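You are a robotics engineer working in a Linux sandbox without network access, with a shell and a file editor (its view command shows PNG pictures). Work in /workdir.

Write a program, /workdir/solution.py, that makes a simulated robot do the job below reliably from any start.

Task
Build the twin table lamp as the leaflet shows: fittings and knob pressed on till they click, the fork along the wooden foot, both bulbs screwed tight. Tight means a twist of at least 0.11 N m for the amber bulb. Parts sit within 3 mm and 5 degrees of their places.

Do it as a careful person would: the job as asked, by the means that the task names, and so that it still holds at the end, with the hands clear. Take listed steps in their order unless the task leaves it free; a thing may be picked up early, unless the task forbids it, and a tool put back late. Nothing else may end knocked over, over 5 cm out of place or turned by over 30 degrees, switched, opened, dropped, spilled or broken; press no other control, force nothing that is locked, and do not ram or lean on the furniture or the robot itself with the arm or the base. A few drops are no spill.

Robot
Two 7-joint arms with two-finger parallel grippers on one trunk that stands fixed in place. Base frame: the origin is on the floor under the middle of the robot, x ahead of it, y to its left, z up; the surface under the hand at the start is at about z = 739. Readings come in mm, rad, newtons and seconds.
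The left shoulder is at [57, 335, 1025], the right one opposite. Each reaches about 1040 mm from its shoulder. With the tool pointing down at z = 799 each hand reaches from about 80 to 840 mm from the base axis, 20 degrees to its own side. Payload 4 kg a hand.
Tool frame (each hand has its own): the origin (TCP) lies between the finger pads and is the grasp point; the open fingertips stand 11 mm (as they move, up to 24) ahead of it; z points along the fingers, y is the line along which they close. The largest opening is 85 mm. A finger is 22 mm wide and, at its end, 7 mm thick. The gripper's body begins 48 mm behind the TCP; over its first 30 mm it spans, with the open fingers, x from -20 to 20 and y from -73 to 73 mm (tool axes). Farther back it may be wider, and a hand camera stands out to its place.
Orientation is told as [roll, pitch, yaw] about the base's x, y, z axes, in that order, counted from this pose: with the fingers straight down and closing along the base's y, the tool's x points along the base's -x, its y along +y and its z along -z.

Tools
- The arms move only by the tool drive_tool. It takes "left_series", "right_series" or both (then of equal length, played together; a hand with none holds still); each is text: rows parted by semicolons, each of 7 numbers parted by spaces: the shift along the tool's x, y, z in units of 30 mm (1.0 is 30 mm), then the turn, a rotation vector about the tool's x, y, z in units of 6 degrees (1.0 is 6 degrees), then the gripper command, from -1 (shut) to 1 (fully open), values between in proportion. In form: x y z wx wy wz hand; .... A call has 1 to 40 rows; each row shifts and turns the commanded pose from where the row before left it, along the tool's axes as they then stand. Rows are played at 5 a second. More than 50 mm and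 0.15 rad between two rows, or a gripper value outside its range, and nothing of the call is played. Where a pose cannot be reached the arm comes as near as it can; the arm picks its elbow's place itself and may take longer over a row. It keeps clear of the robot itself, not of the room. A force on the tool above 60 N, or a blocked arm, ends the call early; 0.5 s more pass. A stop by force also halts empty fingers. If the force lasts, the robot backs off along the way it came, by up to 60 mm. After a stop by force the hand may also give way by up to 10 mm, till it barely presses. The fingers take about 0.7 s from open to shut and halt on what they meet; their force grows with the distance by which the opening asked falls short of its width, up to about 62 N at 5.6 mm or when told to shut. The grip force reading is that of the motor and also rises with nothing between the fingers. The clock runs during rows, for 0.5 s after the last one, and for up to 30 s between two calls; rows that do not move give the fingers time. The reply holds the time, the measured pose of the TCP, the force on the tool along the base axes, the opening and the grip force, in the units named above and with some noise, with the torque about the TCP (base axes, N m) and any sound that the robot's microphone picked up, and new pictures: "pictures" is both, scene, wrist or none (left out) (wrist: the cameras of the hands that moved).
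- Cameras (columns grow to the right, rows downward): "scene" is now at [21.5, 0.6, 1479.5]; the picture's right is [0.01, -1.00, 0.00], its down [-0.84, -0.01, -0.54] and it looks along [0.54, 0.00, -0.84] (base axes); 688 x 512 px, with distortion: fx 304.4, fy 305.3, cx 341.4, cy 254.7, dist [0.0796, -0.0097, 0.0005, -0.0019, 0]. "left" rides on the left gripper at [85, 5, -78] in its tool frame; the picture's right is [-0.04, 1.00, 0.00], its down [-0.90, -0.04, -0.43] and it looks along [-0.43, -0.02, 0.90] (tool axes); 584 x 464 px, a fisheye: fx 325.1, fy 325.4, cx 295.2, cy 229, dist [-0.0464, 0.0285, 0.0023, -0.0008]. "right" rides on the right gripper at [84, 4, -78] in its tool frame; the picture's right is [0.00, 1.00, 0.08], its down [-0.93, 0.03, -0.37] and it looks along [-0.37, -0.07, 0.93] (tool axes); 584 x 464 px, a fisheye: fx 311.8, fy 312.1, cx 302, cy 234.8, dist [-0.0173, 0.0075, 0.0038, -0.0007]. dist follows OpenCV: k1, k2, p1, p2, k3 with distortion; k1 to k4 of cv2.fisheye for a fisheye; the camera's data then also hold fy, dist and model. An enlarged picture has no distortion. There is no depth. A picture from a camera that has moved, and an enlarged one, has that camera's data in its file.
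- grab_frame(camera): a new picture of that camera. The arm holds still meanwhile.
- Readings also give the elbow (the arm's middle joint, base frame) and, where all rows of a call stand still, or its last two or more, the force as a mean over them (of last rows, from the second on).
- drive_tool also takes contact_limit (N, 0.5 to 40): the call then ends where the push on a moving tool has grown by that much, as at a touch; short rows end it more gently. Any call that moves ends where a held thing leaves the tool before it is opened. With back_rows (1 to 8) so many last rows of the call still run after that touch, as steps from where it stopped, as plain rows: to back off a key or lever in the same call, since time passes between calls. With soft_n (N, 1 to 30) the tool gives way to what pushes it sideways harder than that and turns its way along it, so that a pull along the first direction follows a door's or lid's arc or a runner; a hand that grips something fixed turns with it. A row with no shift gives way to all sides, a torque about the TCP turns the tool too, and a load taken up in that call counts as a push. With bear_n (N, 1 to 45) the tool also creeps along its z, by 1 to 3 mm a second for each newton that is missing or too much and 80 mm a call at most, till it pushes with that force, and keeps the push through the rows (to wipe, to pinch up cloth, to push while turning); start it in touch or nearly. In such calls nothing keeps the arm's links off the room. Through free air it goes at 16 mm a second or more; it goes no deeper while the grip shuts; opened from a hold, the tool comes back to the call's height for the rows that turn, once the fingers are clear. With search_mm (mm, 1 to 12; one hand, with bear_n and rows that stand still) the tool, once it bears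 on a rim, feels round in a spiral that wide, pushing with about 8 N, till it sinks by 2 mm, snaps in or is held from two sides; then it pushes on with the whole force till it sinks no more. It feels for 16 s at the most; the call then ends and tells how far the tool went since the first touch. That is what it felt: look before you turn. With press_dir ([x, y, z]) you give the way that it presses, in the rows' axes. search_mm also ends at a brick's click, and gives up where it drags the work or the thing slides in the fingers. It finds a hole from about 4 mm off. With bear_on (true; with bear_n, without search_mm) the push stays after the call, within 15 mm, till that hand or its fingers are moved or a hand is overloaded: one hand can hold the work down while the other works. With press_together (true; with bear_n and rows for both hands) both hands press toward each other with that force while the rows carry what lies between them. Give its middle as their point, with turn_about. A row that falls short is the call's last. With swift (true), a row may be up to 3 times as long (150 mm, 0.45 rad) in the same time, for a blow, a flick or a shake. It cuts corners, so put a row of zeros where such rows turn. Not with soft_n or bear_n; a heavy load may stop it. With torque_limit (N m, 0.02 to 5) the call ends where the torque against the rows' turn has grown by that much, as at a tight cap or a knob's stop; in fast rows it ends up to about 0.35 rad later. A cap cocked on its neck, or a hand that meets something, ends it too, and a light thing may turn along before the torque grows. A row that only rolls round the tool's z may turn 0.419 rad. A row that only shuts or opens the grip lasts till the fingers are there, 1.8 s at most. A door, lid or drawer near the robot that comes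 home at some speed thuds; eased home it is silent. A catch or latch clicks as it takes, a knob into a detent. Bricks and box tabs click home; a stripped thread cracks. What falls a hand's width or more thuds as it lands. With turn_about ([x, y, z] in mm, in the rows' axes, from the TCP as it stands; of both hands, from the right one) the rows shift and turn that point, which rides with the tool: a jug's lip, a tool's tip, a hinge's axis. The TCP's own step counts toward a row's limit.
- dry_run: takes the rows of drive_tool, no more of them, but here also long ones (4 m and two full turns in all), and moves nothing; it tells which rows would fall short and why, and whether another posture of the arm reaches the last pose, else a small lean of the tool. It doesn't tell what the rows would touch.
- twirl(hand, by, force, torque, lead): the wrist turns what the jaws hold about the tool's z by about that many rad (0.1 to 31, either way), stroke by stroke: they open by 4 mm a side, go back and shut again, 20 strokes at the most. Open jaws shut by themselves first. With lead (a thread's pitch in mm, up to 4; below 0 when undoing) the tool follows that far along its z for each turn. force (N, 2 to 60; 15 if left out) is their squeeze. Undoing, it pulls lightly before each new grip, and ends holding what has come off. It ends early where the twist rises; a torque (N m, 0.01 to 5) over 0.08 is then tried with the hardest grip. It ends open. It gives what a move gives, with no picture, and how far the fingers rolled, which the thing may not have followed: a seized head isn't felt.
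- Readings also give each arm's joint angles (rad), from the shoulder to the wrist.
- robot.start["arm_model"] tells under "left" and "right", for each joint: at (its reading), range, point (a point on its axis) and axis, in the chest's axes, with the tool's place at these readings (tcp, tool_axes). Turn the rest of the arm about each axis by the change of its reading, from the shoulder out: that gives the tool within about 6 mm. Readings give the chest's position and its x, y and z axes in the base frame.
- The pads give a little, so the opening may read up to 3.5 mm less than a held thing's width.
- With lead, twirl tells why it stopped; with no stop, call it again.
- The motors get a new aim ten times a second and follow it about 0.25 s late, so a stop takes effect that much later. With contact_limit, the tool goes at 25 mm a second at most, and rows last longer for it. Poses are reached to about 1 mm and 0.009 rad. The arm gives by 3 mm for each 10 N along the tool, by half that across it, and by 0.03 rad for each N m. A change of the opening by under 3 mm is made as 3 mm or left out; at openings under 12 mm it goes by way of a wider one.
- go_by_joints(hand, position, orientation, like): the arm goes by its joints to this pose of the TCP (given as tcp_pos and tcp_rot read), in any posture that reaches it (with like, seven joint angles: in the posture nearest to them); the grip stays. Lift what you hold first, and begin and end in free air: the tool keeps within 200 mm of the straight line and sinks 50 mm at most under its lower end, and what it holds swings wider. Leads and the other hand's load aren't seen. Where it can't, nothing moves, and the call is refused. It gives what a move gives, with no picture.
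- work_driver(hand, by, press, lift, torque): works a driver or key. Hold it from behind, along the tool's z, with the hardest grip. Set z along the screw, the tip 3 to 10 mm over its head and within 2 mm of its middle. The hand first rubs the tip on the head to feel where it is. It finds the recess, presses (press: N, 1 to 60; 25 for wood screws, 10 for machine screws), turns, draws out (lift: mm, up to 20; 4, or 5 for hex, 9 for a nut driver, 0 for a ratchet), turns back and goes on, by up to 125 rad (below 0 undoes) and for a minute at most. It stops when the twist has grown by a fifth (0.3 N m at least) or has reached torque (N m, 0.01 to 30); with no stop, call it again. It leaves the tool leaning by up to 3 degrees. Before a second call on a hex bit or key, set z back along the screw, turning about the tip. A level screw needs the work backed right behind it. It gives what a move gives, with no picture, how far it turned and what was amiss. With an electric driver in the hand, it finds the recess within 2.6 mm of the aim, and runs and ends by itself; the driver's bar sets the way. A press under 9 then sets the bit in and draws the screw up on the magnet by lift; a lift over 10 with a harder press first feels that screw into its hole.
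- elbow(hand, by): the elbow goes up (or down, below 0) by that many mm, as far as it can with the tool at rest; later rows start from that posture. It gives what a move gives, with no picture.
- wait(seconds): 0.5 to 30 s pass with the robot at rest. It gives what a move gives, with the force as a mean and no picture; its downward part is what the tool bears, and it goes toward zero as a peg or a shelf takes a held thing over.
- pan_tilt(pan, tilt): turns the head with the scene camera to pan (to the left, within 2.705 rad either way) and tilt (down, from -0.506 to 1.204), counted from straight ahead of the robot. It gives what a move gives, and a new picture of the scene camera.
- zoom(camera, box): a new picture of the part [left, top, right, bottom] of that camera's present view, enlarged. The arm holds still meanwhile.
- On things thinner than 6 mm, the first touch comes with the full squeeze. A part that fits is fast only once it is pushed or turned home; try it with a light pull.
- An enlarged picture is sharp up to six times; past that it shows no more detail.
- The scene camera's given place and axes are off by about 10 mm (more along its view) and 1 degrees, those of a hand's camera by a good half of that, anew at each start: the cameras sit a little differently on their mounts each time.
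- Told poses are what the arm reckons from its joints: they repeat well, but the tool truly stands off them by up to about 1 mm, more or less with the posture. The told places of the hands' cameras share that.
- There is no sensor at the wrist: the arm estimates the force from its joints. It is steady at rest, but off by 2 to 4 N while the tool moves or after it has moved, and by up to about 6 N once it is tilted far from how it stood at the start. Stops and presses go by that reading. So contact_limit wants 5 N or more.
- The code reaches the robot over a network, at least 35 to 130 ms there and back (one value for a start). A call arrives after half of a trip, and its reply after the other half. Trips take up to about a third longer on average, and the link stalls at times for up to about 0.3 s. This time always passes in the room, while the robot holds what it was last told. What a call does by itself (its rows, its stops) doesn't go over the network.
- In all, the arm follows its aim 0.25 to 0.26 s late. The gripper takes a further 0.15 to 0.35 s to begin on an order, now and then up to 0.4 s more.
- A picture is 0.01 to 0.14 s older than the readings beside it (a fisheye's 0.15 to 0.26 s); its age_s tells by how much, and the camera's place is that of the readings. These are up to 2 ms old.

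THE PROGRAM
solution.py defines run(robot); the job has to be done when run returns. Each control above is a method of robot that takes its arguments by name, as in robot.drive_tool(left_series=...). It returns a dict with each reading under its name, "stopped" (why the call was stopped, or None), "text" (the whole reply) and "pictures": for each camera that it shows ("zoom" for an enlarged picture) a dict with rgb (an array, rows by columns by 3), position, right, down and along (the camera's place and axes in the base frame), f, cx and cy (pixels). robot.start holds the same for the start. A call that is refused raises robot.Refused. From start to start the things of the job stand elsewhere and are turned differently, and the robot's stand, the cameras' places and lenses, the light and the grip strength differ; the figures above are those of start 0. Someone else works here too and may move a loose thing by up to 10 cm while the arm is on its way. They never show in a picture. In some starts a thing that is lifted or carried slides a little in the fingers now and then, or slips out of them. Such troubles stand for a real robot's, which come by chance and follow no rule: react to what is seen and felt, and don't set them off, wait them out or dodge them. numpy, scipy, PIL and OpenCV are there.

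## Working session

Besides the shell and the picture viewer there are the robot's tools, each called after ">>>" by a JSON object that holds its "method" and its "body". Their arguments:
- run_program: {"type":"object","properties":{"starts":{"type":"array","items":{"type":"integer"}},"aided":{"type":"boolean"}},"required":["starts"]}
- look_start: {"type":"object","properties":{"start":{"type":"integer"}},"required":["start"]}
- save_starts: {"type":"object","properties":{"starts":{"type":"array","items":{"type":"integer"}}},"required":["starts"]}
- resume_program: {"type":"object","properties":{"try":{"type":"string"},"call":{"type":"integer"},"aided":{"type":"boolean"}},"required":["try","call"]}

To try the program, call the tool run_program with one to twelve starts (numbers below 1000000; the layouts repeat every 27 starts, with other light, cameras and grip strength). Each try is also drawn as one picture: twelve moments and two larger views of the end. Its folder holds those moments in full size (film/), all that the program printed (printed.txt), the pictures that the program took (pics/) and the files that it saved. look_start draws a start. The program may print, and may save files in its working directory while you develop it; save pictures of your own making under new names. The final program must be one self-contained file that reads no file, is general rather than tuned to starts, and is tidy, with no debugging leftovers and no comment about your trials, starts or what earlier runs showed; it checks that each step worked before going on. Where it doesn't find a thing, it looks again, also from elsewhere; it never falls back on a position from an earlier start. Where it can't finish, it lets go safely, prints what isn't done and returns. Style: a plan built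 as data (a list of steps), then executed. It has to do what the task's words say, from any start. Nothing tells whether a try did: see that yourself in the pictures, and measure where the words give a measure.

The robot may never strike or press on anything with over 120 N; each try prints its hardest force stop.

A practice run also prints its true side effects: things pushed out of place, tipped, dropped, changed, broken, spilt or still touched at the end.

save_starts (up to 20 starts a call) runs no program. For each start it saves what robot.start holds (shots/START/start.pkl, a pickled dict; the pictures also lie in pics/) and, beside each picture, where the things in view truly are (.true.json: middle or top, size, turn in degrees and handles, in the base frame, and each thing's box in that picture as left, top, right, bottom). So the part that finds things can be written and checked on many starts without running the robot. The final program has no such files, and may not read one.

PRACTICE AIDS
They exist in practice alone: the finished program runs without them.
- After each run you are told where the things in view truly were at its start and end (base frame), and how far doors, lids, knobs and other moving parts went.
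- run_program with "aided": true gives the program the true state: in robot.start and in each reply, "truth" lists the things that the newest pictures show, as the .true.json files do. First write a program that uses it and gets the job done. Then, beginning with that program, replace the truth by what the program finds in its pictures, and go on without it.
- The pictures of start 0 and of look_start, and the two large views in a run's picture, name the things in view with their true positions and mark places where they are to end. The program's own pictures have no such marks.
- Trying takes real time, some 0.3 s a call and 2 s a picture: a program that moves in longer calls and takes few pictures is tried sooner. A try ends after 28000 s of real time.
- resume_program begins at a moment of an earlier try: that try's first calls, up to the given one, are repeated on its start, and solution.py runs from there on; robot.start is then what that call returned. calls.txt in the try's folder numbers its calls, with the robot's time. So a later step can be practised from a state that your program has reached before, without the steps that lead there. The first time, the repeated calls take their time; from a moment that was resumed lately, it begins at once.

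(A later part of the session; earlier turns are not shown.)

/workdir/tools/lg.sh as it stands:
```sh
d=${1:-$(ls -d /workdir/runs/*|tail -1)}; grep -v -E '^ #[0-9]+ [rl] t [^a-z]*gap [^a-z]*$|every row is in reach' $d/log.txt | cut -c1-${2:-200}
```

```bash
cd /workdir && sh tools/lg.sh runs/014_start4 150 | grep -v '^found' | awk '/STEP press_on second holder/{exit} {print}' | sed 's/ gap.*\] [0-9]\{3,4\}//'
```

```text
STEP press_on knob call 2 cpu 0
bench [489.1 -74.9 742. ] 0.997
fit update foot [36, 52] d [0.1 -0.1 0.4] rot [0. 0. 0.] m 0.86
fit update knob [34, 58] d [2.3 -1.3 -1. ] rot [-1.2 2.3 -0. ] m 0.03
 #60 dry_run r right hand would fall short: row 8, 9, 10 (row 8: the arm would meet the other arm; short by 100.0 mm and 0.122 rad; no clear posture r
 #61 dry_run r right hand would fall short: row 8, 9, 10 (row 8: the arm would meet the other arm; short by 100.0 mm and 0.192 rad; no clear posture r
 #62 dry_run r right hand would fall short: row 8, 9, 10 (row 8: the arm would meet the other arm; short by 100.0 mm and 0.192 rad; no clear posture r
 #63 dry_run r right hand would fall short: row 8, 9, 10 (row 8: the arm would meet the other arm; short by 100.0 mm and 0.244 rad; no clear posture r
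 #64 dry_run r right hand would fall short: row 8, 9, 10 (row 8: the arm would meet the other arm; short by 100.0 mm and 0.07 rad; no clear posture re
 #65 dry_run r right hand would fall short: row 8, 9, 10 (row 8: the arm would meet the other arm; short by 100.0 mm and 0.122 rad; no clear posture r
 #66 dry_run r right hand would fall short: row 8, 9, 10 (row 8: the arm would meet the other arm; short by 100.0 mm and 0.244 rad; no clear posture r
 #67 dry_run r right hand would fall short: row 8, 9, 10 (row 8: the arm would meet the other arm; short by 100.0 mm and 0.314 rad; no clear posture r
 #68 dry_run r right hand would fall short: row 8, 9, 10 (row 8: the arm would meet the other arm; short by 100.0 mm and 0.0 rad; no clear posture rea
 #69 dry_run r right hand would fall short: row 8, 9, 10 (row 8: the arm would meet the other arm; short by 100.0 mm and 0.07 rad; no clear posture re
 #70 dry_run r right hand would fall short: row 8, 9, 10 (row 8: the arm would meet the other arm; short by 100.0 mm and 0.314 rad; no clear posture r
 #71 dry_run r right hand would fall short: row 9, 10, 11 (row 9: the arm would meet the other arm; short by 101.0 mm and 0.384 rad; no clear posture 
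 #72 dry_run r right hand would fall short: row 8, 9, 10 (row 8: the arm would meet the other arm; short by 100.0 mm and 0.07 rad; no clear posture re
 #73 dry_run r right hand would fall short: row 8, 9, 10 (row 8: the arm would meet the other arm; short by 100.0 mm and 0.0 rad; no clear posture rea
 #74 dry_run r right hand would fall short: row 9, 10, 11 (row 9: the arm would meet the other arm; short by 100.0 mm and 0.384 rad; no clear posture 
 #75 dry_run r right hand would fall short: row 9, 10, 11 (row 9: the arm would meet the other arm; short by 101.0 mm and 0.436 rad; no clear posture 
 #76 dry_run r right hand would fall short: row 8, 9, 10 (row 8: the arm would meet the other arm; short by 100.0 mm and 0.122 rad; no clear posture r
 #77 dry_run r right hand would fall short: row 8, 9, 10 (row 8: the arm would meet the other arm; short by 100.0 mm and 0.07 rad; no clear posture re
 #78 dry_run r right hand would fall short: row 10, 11, 12 (row 10: the arm would meet the other arm; short by 101.0 mm and 0.436 rad; no clear postur
 #79 dry_run r right hand would fall short: row 10, 11, 12 (row 10: the arm would meet the other arm; short by 101.0 mm and 0.506 rad; no clear postur
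way 186 None
 #80 dry_run r right hand would fall short: row 8, 9, 10, 11 (row 8: the arm would meet the other arm; short by 120.0 mm and 0.192 rad; another postur
 #81 dry_run r right hand would fall short: row 8, 9, 10 (row 8: the arm would meet the other arm; short by 258.0 mm and 0.471 rad; another posture of
 #82 dry_run r right hand would fall short: row 8, 9, 10, 11 (row 8: the arm would meet the other arm; short by 120.0 mm and 0.244 rad; another postur
 #83 dry_run r right hand would fall short: row 8, 9, 10 (row 8: the arm would meet the other arm; short by 258.0 mm and 0.593 rad; another posture of
 #84 dry_run r right hand would fall short: row 8, 9, 10, 11 (row 8: the arm would meet the other arm; short by 120.0 mm and 0.14 rad; another posture
 #85 dry_run r right hand would fall short: row 8, 9, 10 (row 8: the arm would meet the other arm; short by 258.0 mm and 0.367 rad; another posture of
 #86 dry_run r right hand would fall short: row 8, 9, 10, 11 (row 8: the arm would meet the other arm; short by 120.0 mm and 0.279 rad; another postur
 #87 dry_run r right hand would fall short: row 8, 9, 10, 11 (row 8: the arm would meet the other arm; short by 67.0 mm and 0.192 rad; another posture
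 #88 dry_run r right hand would fall short: row 8, 9, 10, 11 (row 8: the arm would meet the other arm; short by 120.0 mm and 0.087 rad; another postur
 #89 dry_run r right hand would fall short: row 8, 9, 10 (row 8: the arm would meet the other arm; short by 258.0 mm and 0.227 rad; another posture of
 #90 dry_run r right hand would fall short: row 8, 9, 10, 11 (row 8: the arm would meet the other arm; short by 120.0 mm and 0.332 rad; another postur
 #91 dry_run r right hand would fall short: row 8, 9, 10, 11 (row 8: the arm would meet the other arm; short by 67.0 mm and 0.209 rad; another posture
 #92 dry_run r right hand would fall short: row 8, 9, 10, 11 (row 8: the arm would meet the other arm; short by 120.0 mm and 0.052 rad; another postur
 #93 dry_run r right hand would fall short: row 8, 9, 10 (row 8: the arm would meet the other arm; short by 258.0 mm and 0.122 rad; another posture of
 #94 dry_run r right hand would fall short: row 8, 9, 10, 11 (row 8: the arm would meet the other arm; short by 121.0 mm and 0.384 rad; another postur
 #95 dry_run r right hand would fall short: row 8, 9, 10, 11 (row 8: the arm would meet the other arm; short by 67.0 mm and 0.244 rad; another posture
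 #96 dry_run r right hand would fall short: row 8, 9, 10, 11 (row 8: the arm would meet the other arm; short by 120.0 mm and 0.0 rad; another posture 
 #97 dry_run r right hand would fall short: row 8, 9, 10 (row 8: the arm would meet the other arm; short by 258.0 mm and 0.0 rad; another posture of t
 #98 dry_run r right hand would fall short: row 9, 10, 11, 12, 13 (row 9: the arm would meet the other arm; short by 10.0 mm and 0.035 rad; another po
 #99 dry_run r right hand would fall short: row 10, 11, 12, 13 (row 10: the arm would meet the other arm; short by 115.0 mm and 0.471 rad; another pos
way 186 None
 #100 dry_run r right hand would fall short: row 16, 17, 18, 19 (row 16: the arm would meet the other arm; short by 44.0 mm and 0.332 rad; another pos
 #101 dry_run r right hand would fall short: row 17, 18, 19, 20 (row 17: the arm would meet the other arm; short by 62.0 mm and 0.506 rad; another pos
 #102 dry_run r right hand would fall short: row 14, 15, 16, 17, 18 (row 14: the arm would meet the other arm; short by 9.0 mm and 0.052 rad; no clear
 #103 dry_run r right hand would fall short: row 15, 16, 17, 18, 19 (row 15: the arm would meet the other arm; short by 40.0 mm and 0.244 rad; no clea
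way 186 right cost 5.7 width 28 lean 60 -30 [697.1 -377.9 766.2] [350. -210. 768.8]
fit sight knob [107] d [-0.4 0.1 0. ] rot [0. 0. 0.] m 0.86
fit sight knob [109] d [-0.2 -0.4 -0. ] rot [0. 0. 0.] m 0.86
 #110 r {'contact_limit': 8} t 162.2 [695.9 -378.7 766.8] F [1.4 0.4 -0.8] 
fit sight_load knob [114] d [0.5 1.2 0.3] rot [0. -0.3 0. ] m 0.89
 #117 r {'contact_limit': 5} t 176.6 [334.1 -224.4 767.9] F [0.3 0.5 0.8] stopped in row 13 (right hand): TOUCH 
way 250 left cost 0.8 width 28 lean 0 0 [335. -210. 769.8] [431.1 -47.7 805.4]
fit sight knob [123] d [-0.7 1.4 -0. ] rot [0. 0. 0.] m 0.86
fit sight knob [125] d [0.1 -0.2 -0. ] rot [0. 0. 0.] m 0.88
 #126 l {'contact_limit': 8} t 201.9 [334.8 -208.8 770.3] F [-1.1 -1.1 -0.6] 
fit sight_load knob [129] d [-0.1 -0.1 0.2] rot [-0. 0.1 -0. ] m 0.76
fit sight_load knob [132] d [-1. 0.1 -1.3] rot [0. -0.7 0. ] m 0.74
fit sight_seat foot [133] d [-0.3 -0.6 -0. ] rot [0. 0. 0.] m 0.77
fit sight_load knob [135] d [-0.2 -0.2 -0.4] rot [0. -0.3 -0. ] m 0.77
fit sight_seat foot [133, 136] d [-0.3 -0.5 -0.4] rot [0. 0. 0.] m 0.82
togo 15.8 side [-0.4 0.4]
 #138 l {'contact_limit': 6} t 217.0 [431.1 -48.5 803.3] F [-2.3 -0.6 -1. ] 
togo -0.7 side [-0.4 0.3]
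 #139 l {'bear_n': 12} t 218.8 [431.2 -48.4 803. ] F [-5.2 2.7 11.8] 
 #140 l {'bear_n': 22} t 220.6 [430.9 -48.3 802.2] F [-7.8 6.4 21.8] ['heard: snap']
 #141 l {'bear_n': 1} t 222.3 [430.9 -48.3 802.2] F [-3.3 0.6 0.5] 
togo -1.8 side [-0.8 0.2]
fit check_seat knob [144] d [0.4 -0.3 -0.4] rot [-0.3 -0.3 0. ] m 0.83
STEP press_on stem call 144 cpu 60
way 479 left cost 0.3 width 20 lean 0 0 [568.9 69.1 821.6] [489.3 -86.9 858.8]
fit sight stem [147] d [0.7 -1. 0. ] rot [0. 0. 0.] m 0.75
fit sight stem [149] d [0.2 0.1 0. ] rot [0. 0. 0.] m 0.64
 #150 l {'contact_limit': 8} t 238.4 [569.9 68. 821.5] F [-1.4 -0.9 -0.3] 
fit sight_load stem [153] d [-0.2 -0.1 0.1] rot [-0. -0.2 0. ] m 0.57
fit sight_load stem [156] d [-0.6 0.1 -0. ] rot [-0.1 -0.5 -0. ] m 0.56
fit sight_seat foot [157] d [-0.6 -0.2 -0.2] rot [0. 0. 0.] m 0.94
fit sight_load stem [159] d [-0.3 -0. -0.3] rot [0.1 0. 0. ] m 0.66
fit sight_seat foot [157, 160] d [-0.6 -0.2 -0.5] rot [0. 0. 0.] m 0.82
togo 24.6 side [-0.2 0.3]
 #162 l {'contact_limit': 6} t 253.3 [488.9 -87.9 859.9] F [-1.1 -0.5 -1. ] stopped in row 11 (left hand): TOUCH 
togo 1.9 side [0.4 0.2]
 #163 l {'bear_n': 12} t 255.1 [489.5 -88. 858.4] F [-2.2 1.9 12.3] ['heard: snap']
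 #164 l {'bear_n': 1} t 256.9 [489.5 -87.9 858.4] F [-0.4 -1. 0. ] 
togo 0.4 side [0.7 -0.1]
fit check_seat stem [167] d [0.6 -0.3 0.3] rot [0.1 -0. -0. ] m 0.84
STEP press_on fork call 167 cpu 66
 #168 dry_run r right hand would fall short: row 7, 8, 9, 10 (row 7: the arm would meet the other arm; short by 64.0 mm and 0.349 rad; no clear postur
 #169 dry_run r right hand would fall short: row 9, 10, 11 (row 9: the arm would meet the other arm; short by 35.0 mm and 0.244 rad; no clear posture 
 #170 dry_run r right hand would fall short: row 7, 8, 9, 10 (row 7: the arm would meet the other arm; short by 41.0 mm and 0.227 rad; no clear postur
 #171 dry_run r right hand would fall short: row 3, 4, 5, 6, 7, 8, 9, 10, 11 (row 3: the arm would meet the other arm; short by 156.0 mm and 0.087 rad
 #172 dry_run r right hand would fall short: row 9, 10, 11 (row 9: the arm would meet the other arm; short by 7.0 mm and 0.052 rad; no clear posture r
 #173 dry_run r right hand would fall short: row 7, 8, 9, 10 (row 7: the arm would meet the other arm; short by 11.0 mm and 0.052 rad; no clear postur
 #174 dry_run r right hand would fall short: row 3, 4, 5, 6, 7, 8, 9, 10 (row 3: the arm would meet the other arm; short by 156.0 mm and 0.087 rad; no
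 #175 dry_run r right hand would fall short: row 3, 4, 5, 6, 7, 8, 9, 10, 11 (row 3: the arm would meet the other arm; short by 198.0 mm and 0.175 rad
way 183 left cost 5.1 width 20 lean 23 22 [735. -30.6 837.4] [490.1 -81.4 914.9]
fit sight fork [178] d [-0.3 -0.8 0.5] rot [-0. 0. -0.1] m 0.75
fit sight fork [180] d [0.8 0.3 -0.3] rot [0. -0. 0.1] m 0.71
 #181 l {'contact_limit': 8} t 270.9 [734.9 -30.3 837.7] F [-1.6 -0.3 -1.2] 
fit sight_load fork [184] d [-0.1 -0. 0.9] rot [-0.2 -0.2 0.3] m 0.65
fit sight_load fork [187] d [-0.5 -0.2 -0.2] rot [0.1 -0.2 -0.1] m 0.69
fit sight_seat stem [188] d [-0.2 0.1 0. ] rot [0. 0. 0.] m 0.80
fit sight_load fork [190] d [-0.5 0. -0.2] rot [0. -0.2 0.1] m 0.67
fit sight_seat stem [188, 191] d [-0.2 0.1 0. ] rot [0. 0. 0.] m 0.81
togo 24.0 side [-0.3 -0.2]
 #193 l {'contact_limit': 6} t 286.3 [490.4 -80.5 916.9] F [-2.5 -1.4 1.7] 
togo 1.1 side [-0.1 -0.3]
 #194 l {'bear_n': 12} t 288.0 [490.3 -80.9 915.8] F [-4.3 0.1 11.2] ['heard: snap']
 #195 l {'bear_n': 1} t 289.8 [490.3 -80.9 915.8] F [-3. -1.6 1.2] 
togo -0.0 side [0.5 -0.3]
fit check_seat fork [198] d [0.2 0.2 -0. ] rot [0.5 -0.3 -0.3] m 0.78
STEP press_on cap call 198 cpu 69
 #199 dry_run r right hand would fall short: row 8, 9, 10 (row 8: the arm would meet the other arm; short by 56.0 mm and 0.244 rad; no clear posture r
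 #200 dry_run r right hand would fall short: row 8, 9, 10 (row 8: the arm would meet the other arm; short by 56.0 mm and 0.349 rad; no clear posture r
 #201 dry_run r right hand would fall short: row 8, 9, 10 (row 8: the arm would meet the other arm; short by 56.0 mm and 0.349 rad; no clear posture r
 #202 dry_run r right hand would fall short: row 8, 9, 10 (row 8: the arm would meet the other arm; short by 56.0 mm and 0.436 rad; no clear posture r
 #203 dry_run r right hand would fall short: row 10, 11, 12 (row 10: the arm would meet the other arm; short by 56.0 mm and 0.611 rad; no clear postur
 #204 dry_run r right hand would fall short: row 9, 10, 11 (row 9: the arm would meet the other arm; short by 56.0 mm and 0.436 rad; no clear posture 
 #205 dry_run r right hand would fall short: row 7, 8, 9 (row 7: the arm would meet the other arm; short by 56.0 mm and 0.175 rad; no clear posture re
 #206 dry_run r right hand would fall short: row 10, 11, 12 (row 10: the arm would meet the other arm; short by 56.0 mm and 0.506 rad; no clear postur
 #207 dry_run r right hand would fall short: row 10, 11, 12 (row 10: the arm would meet the other arm; short by 56.0 mm and 0.506 rad; no clear postur
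 #208 dry_run r right hand would fall short: row 8, 9, 10 (row 8: the arm would meet the other arm; short by 56.0 mm and 0.244 rad; no clear posture r
 #209 dry_run r right hand would fall short: row 7, 8, 9 (row 7: the arm would meet the other arm; short by 61.0 mm and 0.192 rad; no clear posture re
 #210 dry_run r right hand would fall short: row 10, 11, 12 (row 10: the arm would meet the other arm; short by 56.0 mm and 0.698 rad; no clear postur
 #211 dry_run r right hand would fall short: row 8, 9, 10 (row 8: the arm would meet the other arm; short by 54.0 mm and 0.262 rad; no clear posture r
 #212 dry_run r right hand would fall short: row 8, 9, 10 (row 8: the arm would meet the other arm; short by 65.0 mm and 0.297 rad; no clear posture r
 #213 dry_run r right hand would fall short: row 8, 9, 10 (row 8: the arm would meet the other arm; short by 57.0 mm and 0.367 rad; no clear posture r
 #214 dry_run r right hand would fall short: row 10, 11, 12 (row 10: the arm would meet the other arm; short by 56.0 mm and 0.611 rad; no clear postur
 #215 dry_run r right hand would fall short: row 8, 9, 10 (row 8: the arm would meet the other arm; short by 67.0 mm and 0.436 rad; no clear posture r
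 #216 dry_run r right hand would fall short: row 9, 10, 11 (row 9: the arm would meet the other arm; short by 56.0 mm and 0.506 rad; no clear posture 
 #217 dry_run r right hand would fall short: row 8, 9, 10, 11 (row 8: the arm would meet the other arm; short by 5.0 mm and 0.035 rad; no clear postur
 #218 dry_run r right hand would fall short: row 8, 9, 10 (row 8: the arm would meet the other arm; short by 56.0 mm and 0.454 rad; no clear posture r
way 95 None
 #219 dry_run r right hand would fall short: row 7, 8, 9, 10 (row 7: the arm would meet the other arm; short by 118.0 mm and 0.07 rad; another posture
 #220 dry_run r right hand would fall short: row 7, 8, 9, 10 (row 7: the arm would meet the other arm; short by 80.0 mm and 0.052 rad; another posture
 #221 dry_run r right hand would fall short: row 7, 8, 9, 10 (row 7: the arm would meet the other arm; short by 128.0 mm and 0.157 rad; another postur
 #222 dry_run r right hand would fall short: row 7, 8, 9, 10 (row 7: the arm would meet the other arm; short by 76.0 mm and 0.105 rad; another posture
 #223 dry_run r right hand would fall short: row 9, 10, 11, 12, 13 (row 9: the arm would meet the other arm; short by 90.0 mm and 0.471 rad; another p
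 #224 dry_run r right hand would fall short: row 8, 9, 10, 11 (row 8: the arm would meet the other arm; short by 128.0 mm and 0.227 rad; another postu
 #225 dry_run r right hand would fall short: row 7, 8, 9, 10 (row 7: the arm would meet the other arm; short by 103.0 mm and 0.0 rad; another posture 
 #226 dry_run r right hand would fall short: row 9, 10, 11, 12, 13 (row 9: the arm would meet the other arm; short by 36.0 mm and 0.209 rad; another p
 #227 dry_run r right hand would fall short: row 8, 9, 10, 11 (row 8: the arm would meet the other arm; short by 70.0 mm and 0.157 rad; another postur
 #228 dry_run r right hand would fall short: row 7, 8, 9, 10 (row 7: the arm would meet the other arm; short by 74.0 mm and 0.0 rad; another posture o
 #229 dry_run r right hand would fall short: row 9, 10, 11, 12, 13 (row 9: the arm would meet the other arm; short by 90.0 mm and 0.506 rad; another p
 #230 dry_run r right hand would fall short: row 9, 10, 11, 12, 13 (row 9: the arm would meet the other arm; short by 38.0 mm and 0.262 rad; another p
 #231 dry_run r right hand would fall short: row 7, 8, 9, 10 (row 7: the arm would meet the other arm; short by 71.0 mm and 0.0 rad; another posture o
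way 95 right cost 0.6 width 27 lean -8 -8 [646.8 -142.5 770.6] [336.7 -209.1 770.6]
fit sight cap [235] d [0.7 0. -0. ] rot [0. 0. 0.] m 0.65
fit sight cap [237] d [0.2 0.2 -0. ] rot [0. 0. 0.] m 0.67
 #238 r {'contact_limit': 8} t 315.9 [648.2 -141.8 770.5] F [1.1 0.8 0.2] 
fit sight_load cap [241] d [0.2 0.8 0.8] rot [0. 0.2 -0. ] m 0.65
 #244 r {'contact_limit': 5} t 330.8 [335.8 76.9 770.5] F [-0.1 -0.1 1.5] 
 #247 dry_run l left hand would fall short: row 2, 3, 4, 5, 6, 7, 8 (row 2: the arm would meet the other arm; short by 167.0 mm and 0.175 rad; another
way 320 right cost 0.6 width 27 lean 0 0 [335. 75. 769.4] [488.5 -87. 916.2]
fit sight cap [250] d [-0. -0.3 -0. ] rot [0. 0. 0.] m 0.60
fit sight cap [252] d [0. -0.4 -0. ] rot [0. 0. 0.] m 0.58
 #253 r {'contact_limit': 8} t 349.1 [335.7 73.3 769.2] F [-1. 0.7 1.4] 
fit sight_load cap [257] d [-0.1 0.3 0.6] rot [0. 0. -0.] m 0.63
fit sight_load cap [260] d [-0.7 -0.7 0.1] rot [0. 0. -0.] m 0.67
fit sight_seat fork [261] d [0.5 -0.2 0.2] rot [0. 0. 0.] m 0.89
fit sight_load cap [263] d [0.1 0.4 0.6] rot [0. -0.1 -0. ] m 0.66
fit sight_seat fork [261, 264] d [0.6 -0.2 0.2] rot [0. 0. 0.] m 0.84
togo 14.7 side [0.3 0.1]
 #267 r {'contact_limit': 6} t 364.9 [489.5 -85.7 926.7] F [0. 0.2 0.7] stopped in row 5 (right hand): TOUCH 
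togo 9.0 side [0.7 -0.3]
 #268 r {'bear_n': 9, 'search_mm': 4} t 382.6 [486.3 -96.7 917.1] F [6.9 3.2 4.7] ['the right tool went since the first 
 #269 r {'bear_n': 1} t 384.4 [486.3 -96.6 917.1] F [7.7 3.9 1. ] 
togo -0.6 side [-7.2 7.7]
 #270 r {'bear_n': 12} t 386.1 [486.4 -96.4 917.1] F [5.2 2.1 11.7] 
 #271 r {'bear_n': 1} t 387.9 [486.2 -96.9 917.1] F [7.5 4.3 0.8] 
togo -0.6 side [-7.4 7.9]
fit check_seat cap [274] d [1. -3.3 11.3] rot [0.2 -0.1 0. ] m 0.23
TROUBLE the cap does not show in its seat
fit update foot [323, 302] d [-0.2 -5.4 0. ] rot [0. 0. -5.3] m 0.40
fit follow_fork ? [323, 302] d [0.3 0.1 -0.2] rot [0. 0. 0.4] m 0.80
fit update cap [323, 302] d [0.3 0.2 -0.7] rot [0.9 -1.8 -0. ] m 0.72
fit sight cap [330] d [-0.4 -0.8 -0. ] rot [0. 0. 0.] m 0.62
fit sight cap [332] d [1. 0.1 -0. ] rot [0. 0. 0.] m 0.66
 #333 r {'contact_limit': 8} t 526.7 [486.7 -97.8 916.6] F [0.5 -0.8 0.5] 
 #336 r {'bear_n': 12} t 531.2 [487.6 -96.9 915.6] F [-3. 0.2 12.4] 
 #337 r {'bear_n': 22} t 533.0 [487.8 -96.7 915.5] F [-4. -1.1 20.7] 
 #338 r {'bear_n': 32} t 534.7 [488. -96.7 915.5] F [-6.8 -3. 32.8] 
 #339 r {'bear_n': 45} t 536.5 [489. -96.2 912.4] F [-9.3 -2.8 44.8] 
 #340 r {'bear_n': 1} t 538.2 [488.3 -96.5 912.4] F [0.2 2.4 1.2] 
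togo -4.0 side [1.7 0.1]
fit check_seat cap [343] d [0.1 -0.7 -0.3] rot [-0.3 0.7 -0. ] m 0.62
STEP press_on first holder call 343 cpu 115
way 283 right cost 0.3 width 28 lean 0 0 [427.5 -325. 793.3] [425.4 -91.3 944. ]
fit sight holder [346] d [-1. -0.3 -0. ] rot [0. 0. 0.] m 0.85
fit sight holder [348] d [0.4 0. -0. ] rot [0. 0. 0.] m 0.85
 #349 r {'contact_limit': 8} t 552.5 [427.7 -325.1 793.3] F [0.6 -0.3 0.3] 
fit sight_load holder [352] d [-0.4 0.3 0.2] rot [-0.1 -0.6 -0. ] m 0.71
fit sight_load holder [355] d [-0.3 0.2 -0.1] rot [-0. -0.2 -0. ] m 0.73
fit sight_seat fork [356] d [-0.1 -0.8 0.1] rot [0. 0. 0.] m 0.89
fit sight_load holder [358] d [-0.2 -0.1 0.3] rot [0. -0.2 -0. ] m 0.73
fit sight_seat fork [356, 359] d [-0.1 -0.8 0.2] rot [0. 0. 0.] m 0.85
togo 18.0 side [0.1 -0.2]
 #362 r {'contact_limit': 6} t 566.7 [425.2 -90.9 955.2] F [0.7 -0.1 0.2] stopped in row 6 (right hand): TOUCH 
togo 10.5 side [-0.4 -0.6]
 #363 r {'bear_n': 12} t 568.5 [424.9 -90.8 950.5] F [-2.9 -2.2 9.7] 
 #364 r {'bear_n': 22} t 570.2 [424.7 -90.3 948.4] F [-5. -4. 21.3] 
 #365 r {'bear_n': 32} t 572.0 [425.4 -90. 943.8] F [-7.9 -4.2 30.3] ['heard: snap']
 #366 r {'bear_n': 1} t 573.7 [426.2 -90.5 944.5] F [0.9 1.1 0. ] 
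togo -0.2 side [0.7 -0.6]
fit check_seat holder [369] d [-0.2 0.3 0.6] rot [-1.1 2.4 -0. ] m 0.83
```

View /workdir/runs/014_start4/film.png

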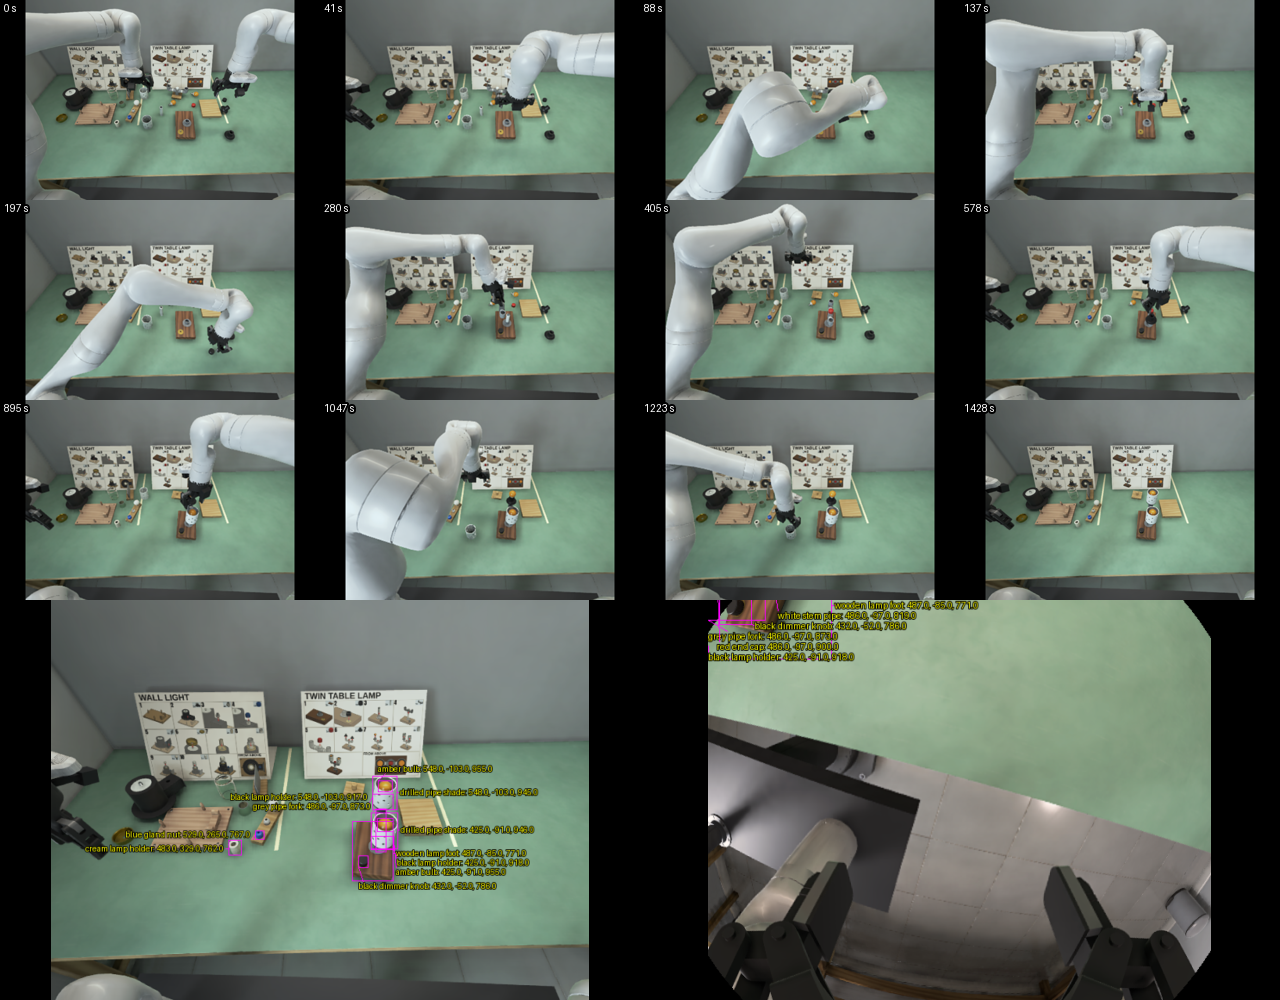

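```bash
cd /workdir && ls src tools exp runs | head -100 && wc -l src/*.py && cat src/00_head.py src/05_plan.py src/10_geometry.py src/20_solids.py src/25_parts.py
```

```text
exp:
base0.py
cal.pkl
cal1.py
cal2.py
cal3.py
col.pkl
col1.py
col2.py
dbg.py
det1.py
det2.py
e1.py
e2.py
e3.py
e4.py
e5.py
e6.py
e7.py
e8.py
fits.pkl
fix4.npy
hull1.py
m1.py
m2.py
ph.py

runs:
002_start4
003_start4
004_start1
005_start4
006_start4
007_start4
008_start4
009_start4
010_start4
011_start4
012_start4
013_start0
013_start1
013_start10
013_start11
013_start2
013_start3
013_start31
013_start5
013_start6
013_start7
013_start8
013_start9
014_start4

src:
00_head.py
05_plan.py
10_geometry.py
20_solids.py
25_parts.py
30_view.py
40_fit.py
45_search.py
47_calibrate.py
50_hand.py
60_robot.py
65_bench.py
70_planner.py
80_builder.py

tools:
build.sh
dev.py
lg.sh
mont.py
truth.py
   17 src/00_head.py
   30 src/05_plan.py
   88 src/10_geometry.py
  195 src/20_solids.py
   58 src/25_parts.py
  126 src/30_view.py
  124 src/40_fit.py
  102 src/45_search.py
   67 src/47_calibrate.py
   50 src/50_hand.py
  205 src/60_robot.py
  132 src/65_bench.py
  179 src/70_planner.py
  403 src/80_builder.py
 1776 total
"""Builds the twin table lamp: knob, stem, fork, cap, two holders, two bulbs, two shades.

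Lengths are in mm, angles in rad, forces in N. Poses are 4 x 4 matrices in the base frame.
"""
import copy
import itertools
import re
from dataclasses import dataclass
from functools import cached_property, lru_cache

import cv2
import numpy as np
from scipy import ndimage
from scipy.optimize import least_squares
from scipy.spatial import ConvexHull
from scipy.spatial.transform import Rotation

# ---------------------------------------------------------------- the plan

@dataclass(frozen=True)
class Step:
    action: str         # the method of Builder that does the step
    name: str           # the part's name in the lamp; its last word is the part's kind
    onto: str = ""      # the part that takes it
    seat: tuple = ()    # where its bottom ends, in that part's frame
    depth: float = 0.0  # how far it goes down from the mouth of its seat

    @property
    def kind(self):
        return self.name.split()[-1]


PLAN = [
    Step("press_on", "knob", "foot", (58, -28, 35.3), 11.7),
    Step("press_on", "stem", "foot", (0, 12, 37), 20),
    Step("press_on", "fork", "stem", (0, 0, 60), 20),
    Step("press_on", "cap", "fork", (0, 0, 50), 11),
    Step("press_on", "first holder", "fork", (62, 0, 54.3), 13.7),
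    Step("press_on", "second holder", "fork", (-62, 0, 54.3), 13.7),
    Step("screw_in", "first bulb", "first holder", (0, 0, 32), 16),
    Step("screw_in", "second bulb", "second holder", (0, 0, 32), 16),
    Step("set_on", "first shade", "first holder", (0, 0, 17), 73),
    Step("set_on", "second shade", "second holder", (0, 0, 17), 73),
    Step("straighten", "fork"),
]


# ---------------------------------------------------------------- geometry

X, Y, Z = np.eye(3)
ROUND = np.radians(np.arange(0, 360, 15))


def length(v):
    return np.sqrt(np.einsum("...i,...i", v, v))


def unit(v):
    return v / np.maximum(length(v), 1e-9)[..., None]


def angle(a, b):
    return float(np.arccos(np.clip(unit(a) @ unit(b), -1, 1)))


def wrap(a, period=2 * np.pi):
    return (a + period / 2) % period - period / 2


def heading(v):
    return float(np.arctan2(v[1], v[0]))


def shift(v):
    pose = np.eye(4)
    pose[:3, 3] = v
    return pose


def turn(vector, about=(0, 0, 0)):
    """The motion that turns by a rotation vector about a point."""
    pose = np.eye(4)
    pose[:3, :3] = cv2.Rodrigues(np.asarray(vector, float))[0]
    pose[:3, 3] = about - pose[:3, :3] @ about
    return pose


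def swing(a, b):
    """The rotation vector of the shortest turn that takes direction a to direction b."""
    axis = np.cross(a, b)
    if length(axis) < 1e-9:
        axis = np.cross(a, X if abs(a[0]) < 0.9 else Y)
    return unit(axis) * angle(a, b)


def rotation_vector(pose):
    return Rotation.from_matrix(pose[:3, :3]).as_rotvec()


def frame(x, y, z, origin):
    pose = np.eye(4)
    pose[:3] = np.column_stack([x, y, z, origin])
    return pose


def inverse(pose):
    back = np.eye(4)
    back[:3, :3] = pose[:3, :3].T
    back[:3, 3] = -pose[:3, 3] @ pose[:3, :3]
    return back


def apply(pose, points):
    return np.asarray(points) @ pose[:3, :3].T + pose[:3, 3]


def grid(*axes):
    return np.stack(np.meshgrid(*axes, indexing="ij"), -1).reshape(-1, len(axes))


def spaced(low, high, gap):
    """Evenly spread values from low to high, ends included, at most gap apart."""
    return np.linspace(low, high, int(np.ceil(abs(high - low) / gap)) + 1)


def between(span, gap):
    """Fractions that mark the middles of the pieces of a span, each at most gap long."""
    count = max(1, int(np.ceil(span / gap)))
    return (np.arange(count) + 0.5) / count


def ring(turns):
    return np.stack([np.cos(turns), np.sin(turns), np.zeros_like(turns)], -1)


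# ---------------------------------------------------------------- solids

class Lathe:
    """A solid of revolution. Its profile lists (radius, height) corners counter-clockwise.

    Rims are the numbers of those corners that show as a line.
    """

    def __init__(self, colour, profile, rims=(), at=np.eye(4)):
        self.colour, self.at, self.back = colour, at, inverse(at)
        self.corners = np.array(profile, float)
        self.sides = np.roll(self.corners, -1, 0) - self.corners
        self.normals = unit(self.sides[:, ::-1] * [1, -1])
        self.rims = list(rims)

    def scaled(self, k):
        return Lathe(self.colour, self.corners * k, self.rims, shift(self.at[:3, 3] * (k - 1)) @ self.at)

    def distance(self, points):
        across, along = np.hypot(points[:, 0], points[:, 1]) + 1e-4, points[:, 2] + 1e-4
        nearest, inside = np.full(len(points), np.inf), np.zeros(len(points), bool)
        for corner, (out, up) in zip(self.corners, self.sides):
            r, z = across - corner[0], along - corner[1]
            if corner[0] > 0 or out > 0:
                part = np.clip((r * out + z * up) / (out ** 2 + up ** 2), 0, 1)
                nearest = np.minimum(nearest, (r - part * out) ** 2 + (z - part * up) ** 2)
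            if up:
                inside ^= (z / up >= 0) & (z / up < 1) & (r < z / up * out)
        return np.sqrt(nearest) * np.where(inside, -1, 1)

    @lru_cache(maxsize=None)
    def along_sides(self, gap):
        rows = [[*(corner + t * side), *normal]
                for corner, side, normal in zip(self.corners, self.sides, self.normals)
                if corner[0] > 0 or side[0] > 0 for t in between(length(side), gap)]
        return np.array(rows).T

    def outline(self, eye, gap):
        """Points and tangents of the rims and of the contour as seen from eye."""
        r, z, out, up = self.along_sides(gap)
        cosine = (out * r + up * (z - eye[2])) / (out * np.hypot(*eye[:2]) + 1e-9)
        r, z, out, up, cosine = (v[abs(cosine) < 1][:, None] for v in (r, z, out, up, cosine))
        points, tangents = [], []
        for sign in (-1, 1):
            radial = ring(heading(eye) + sign * np.arccos(cosine[:, 0]))
            points.append(radial * r + Z * z)
            tangents.append(Z * out - radial * up)
        for radius, height in self.corners[self.rims]:
            turns = 2 * np.pi * between(2 * np.pi * radius, gap)
            points.append(ring(turns) * radius + Z * height)
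            tangents.append(ring(turns + np.pi / 2))
        return np.vstack(points), np.vstack(tangents)

    def skin(self, gap):
        """Points and normals all over the surface."""
        points, normals = [], []
        edges = np.hstack([self.corners, unit(self.normals + np.roll(self.normals, 1, 0))])[self.rims]
        for r, z, out, up in [*self.along_sides(gap).T, *edges]:
            radial = ring(2 * np.pi * between(2 * np.pi * r, gap))
            points.append(radial * r + Z * z)
            normals.append(radial * out + Z * up)
        return np.vstack(points), np.vstack(normals)


class Box:
    """A box about its middle, with rounded edges."""

    def __init__(self, colour, size, at, rounding=0.0):
        self.colour, self.at, self.back = colour, at, inverse(at)
        self.half, self.rounding = np.array(size) / 2, rounding

    def scaled(self, k):
        return Box(self.colour, self.half * 2 * k, shift(self.at[:3, 3] * (k - 1)) @ self.at, self.rounding * k)

    def distance(self, points):
        beyond = np.abs(points) - (self.half - self.rounding)
        return length(np.maximum(beyond, 0)) + np.minimum(beyond.max(-1), 0) - self.rounding

    def outline(self, eye, gap):
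        core = self.half - self.rounding
        points, tangents = [np.empty((0, 3))], [np.empty((0, 3))]
        for axis, a, b in itertools.product(range(3), (-1, 1), (-1, 1)):
            along, signs = np.eye(3)[axis], np.roll([0, a, b], axis)
            normal = unit(np.cross(along, signs * core - eye))
            normal = normal * np.sign(normal @ signs)
            if (normal * signs).min() > -1e-6:
                steps = (2 * between(2 * core[axis], gap) - 1) * core[axis]
                points.append(signs * core + self.rounding * normal + steps[:, None] * along)
                tangents.append(np.tile(along, (len(steps), 1)))
        return np.vstack(points), np.vstack(tangents)

    def skin(self, gap):
        points = grid(*(spaced(-h, h, gap) for h in self.half))
        faces = np.sign(points) * (np.abs(points) > self.half - 1e-6)
        return points[faces.any(1)], unit(faces[faces.any(1)])


class Shape:
    """A rigid thing made of lathes and boxes."""

    def __init__(self, *solids):
        self.solids = solids

    def scaled(self, k):
        return Shape(*(solid.scaled(k) for solid in self.solids))

    def exact_distance(self, points):
        return np.min([solid.distance(apply(solid.back, points)) for solid in self.solids], 0)

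    @cached_property
    def raster(self):
        """Signed distances on a raster round the shape, the raster's corner and its cell size."""
        points, cell = self.skin(3)[0], max(0.8, self.radius / 50)
        axes = [np.arange(low - 15, high + 15, cell) for low, high in zip(points.min(0), points.max(0))]
        return self.exact_distance(grid(*axes)).reshape([len(axis) for axis in axes]), points.min(0) - 15, cell

    def distance(self, points):
        """How far the points lie outside the shape; far from it, the figure errs on the short side."""
        distances, corner, cell = self.raster
        cells = (points - corner) / cell
        within = np.clip(cells, 0, np.array(distances.shape) - 1)
        near = ndimage.map_coordinates(distances, np.moveaxis(within, -1, 0), order=1)
        return np.copysign(np.hypot(near, length(cells - within) * cell), near)

    def outline(self, eye, gap):
        lines = [(solid.at, *solid.outline(apply(solid.back, eye), gap)) for solid in self.solids]
        return (np.vstack([apply(at, points) for at, points, _ in lines]),
                np.vstack([tangents @ at[:3, :3].T for at, _, tangents in lines]))

    @lru_cache(maxsize=None)
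    def skin(self, gap):
        """Points, normals and colours of the outer surface."""
        skins = [(solid, *solid.skin(gap)) for solid in self.solids]
        points = np.vstack([apply(solid.at, p) for solid, p, _ in skins])
        normals = np.vstack([n @ solid.at[:3, :3].T for solid, _, n in skins])
        colours = np.concatenate([[solid.colour] * len(p) for solid, p, _ in skins])
        outside = self.exact_distance(points + 0.6 * normals) > 0
        return points[outside], normals[outside], colours[outside]

    @cached_property
    def hulls(self):
        return [ConvexHull(apply(solid.at, solid.skin(5)[0])) for solid in self.solids]

    def encloses(self, points, margin):
        """Which of the points lie in one of the solids, its hollows included."""
        return np.any([(points @ hull.equations[:, :3].T + hull.equations[:, 3]).max(1) < margin
                       for hull in self.hulls], 0)

    @cached_property
    def middle(self):
        points = self.skin(3)[0]
        return (points.min(0) + points.max(0)) / 2

    @cached_property
    def radius(self):
        return float(length(self.skin(3)[0] - self.middle).max())

    def lowest(self, pose):
        return float(apply(pose, self.skin(3)[0])[:, 2].min())

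    def hides(self, points, eye):
        """Which of the points the shape hides from eye."""
        way, far = unit(eye - points), length(eye - points)
        ahead = ((self.middle - points) * way).sum(1)
        chord = np.sqrt(np.maximum((self.radius + 1) ** 2 - length(self.middle - points) ** 2 + ahead ** 2, 0))
        gone, end = np.maximum(ahead - chord, 0), np.minimum(ahead + chord, far)
        hidden = np.zeros(len(points), bool)
        live = np.flatnonzero(gone < end)
        while len(live):
            steps = gone[live, None] + np.arange(6)
            clear = self.distance(points[live, None] + way[live, None] * steps[..., None])
            hidden[live] = clear.min(1) < -0.3
            gone[live] = steps[:, -1] + np.maximum(clear[:, -1], 1)
            live = live[~hidden[live] & (gone[live] < end[live])]
        return hidden


def joined(things):
    """One shape made of several (shape, pose) pairs."""
    solids = []
    for shape, pose in things:
        for solid in map(copy.copy, shape.solids):
            solid.at, solid.back = pose @ solid.at, inverse(pose @ solid.at)
            solids.append(solid)
    return Shape(*solids)


def rod(colour, radius, low, high, at=np.eye(4), rims=(1, 2)):
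    return Lathe(colour, [(0, low), (radius, low), (radius, high), (0, high)], rims, at)


def tube(colour, bore, radius, low, high, at=np.eye(4), rims=(0, 1, 2, 3)):
    return Lathe(colour, [(bore, low), (radius, low), (radius, high), (bore, high)], rims, at)


# ---------------------------------------------------------------- the kit, at its drawn size

def arc(radius, height, first, last, count):
    return [(max(radius * np.cos(a), 0).round(6), height + radius * np.sin(a))
            for a in np.radians(np.linspace(first, last, count))]


def fork_arm(side):
    outward = shift([0, 0, 34.5]) @ turn(Y * side * np.pi / 2)
    bend = [shift([side * (48 + 14 * np.sin(a)), 0, 48.5 - 14 * np.cos(a)]) @ turn(Y * side * (np.pi / 2 - a))
            for a in np.radians([15, 45, 75])]
    return [rod("pale", 13.6, 0, 26, outward, rims=(2,)),
            rod("pale", 10, 24, 40, outward, rims=()),
            rod("pale", 13.6, 38, 48, outward, rims=(1,)),
            *(rod("pale", 13.3, -6.5, 6.5, at, rims=()) for at in bend),
            Lathe("pale", [(0, 48), (13.7, 48), (13.7, 68), (11.2, 68), (10.2, 67), (10.2, 54), (0, 54)], (2, 4),
                  shift([side * 62, 0, 0]))]


SHAPES = {
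    "foot": Shape(
        Box("brown", (179.4, 109.4, 30), shift([0, 0, 18.6]), 3),
        rod("pale", 26, 34, 37, shift([0, 12, 0])),
        tube("pale", 10.15, 13.75, 37, 57, shift([0, 12, 0]), rims=(2, 3)),
        rod("brass", 16, 33, 34.2, shift([58, -28, 0]), rims=(2,)),
        rod("brass", 3, 33, 47, shift([58, -28, 0]), rims=())),
    "knob": Shape(Lathe("black", [(0, 13), (3.2, 13), (3.2, 0), (14, 0), (14, 17), (12.5, 18.5), (0, 18.5)], (2, 3, 4))),
    "stem": Shape(tube("pale", 7.7, 9.9, 0, 80)),
    "fork": Shape(
        Lathe("pale", [(0, 20), (10.2, 20), (10.2, 0), (13.75, 0), (13.75, 49), (0, 49)], (2, 3, 4)),
        rod("pale", 10, 49, 61), *fork_arm(1), *fork_arm(-1)),
    "cap": Shape(Lathe("red", [(0, 12), (10.2, 12), (10.2, 0), (13.5, 0), (13.5, 16.5), (10.5, 19.6), (0, 20.5)], (2, 3, 4, 5))),
    "holder": Shape(Lathe("black", [(0, 0), (9, 0), (10, 1), (10, 13), (28, 13), (28, 16), (25, 16), (25, 21), (23, 25),
                                    (14, 25), (14, 48), (8.4, 48), (7.3, 47), (7.3, 32), (0, 32)],
                          (2, 4, 5, 7, 8, 10, 11))),
    "bulb": Shape(
        Lathe("pale", [(0, 0), (3, 0), (6.6, 4), (6.6, 16), (0, 16)]),
        Lathe("pale", [(0, 16), (7, 16), (9, 18), (13.5, 27), (0, 27)], (1, 3)),
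        Lathe("amber", [(0, 27), (13.5, 27), *arc(18, 40, -30, 90, 33)])),
    "shade": Shape(tube("pale", 25.5, 28, 0, 70)),
}

# The tilts, in degrees about its own x axis, at which each part can come to rest.
REST_TILTS = {"foot": (0,), "fork": (0, 90, 180), "shade": (0, 90), "holder": (0, 35, 114, 180), "bulb": (0, 71),
              "stem": (0, 90), "cap": (0, 90, 180), "knob": (0, 90, 180)}


def rest_turns(kind, tilt):
    """The ways in which a part can be turned when it rests at that tilt."""
    yaws = np.radians(np.arange(0, 360, 10)) if tilt % 180 or kind in ("foot", "fork") else [0]
    return [turn(Z * yaw) @ turn(X * np.radians(tilt)) for yaw in yaws]


def table_tilts(kind):
    """The tilts at which a part can be put on the bare table."""
    return REST_TILTS[kind][kind == "bulb":]
```

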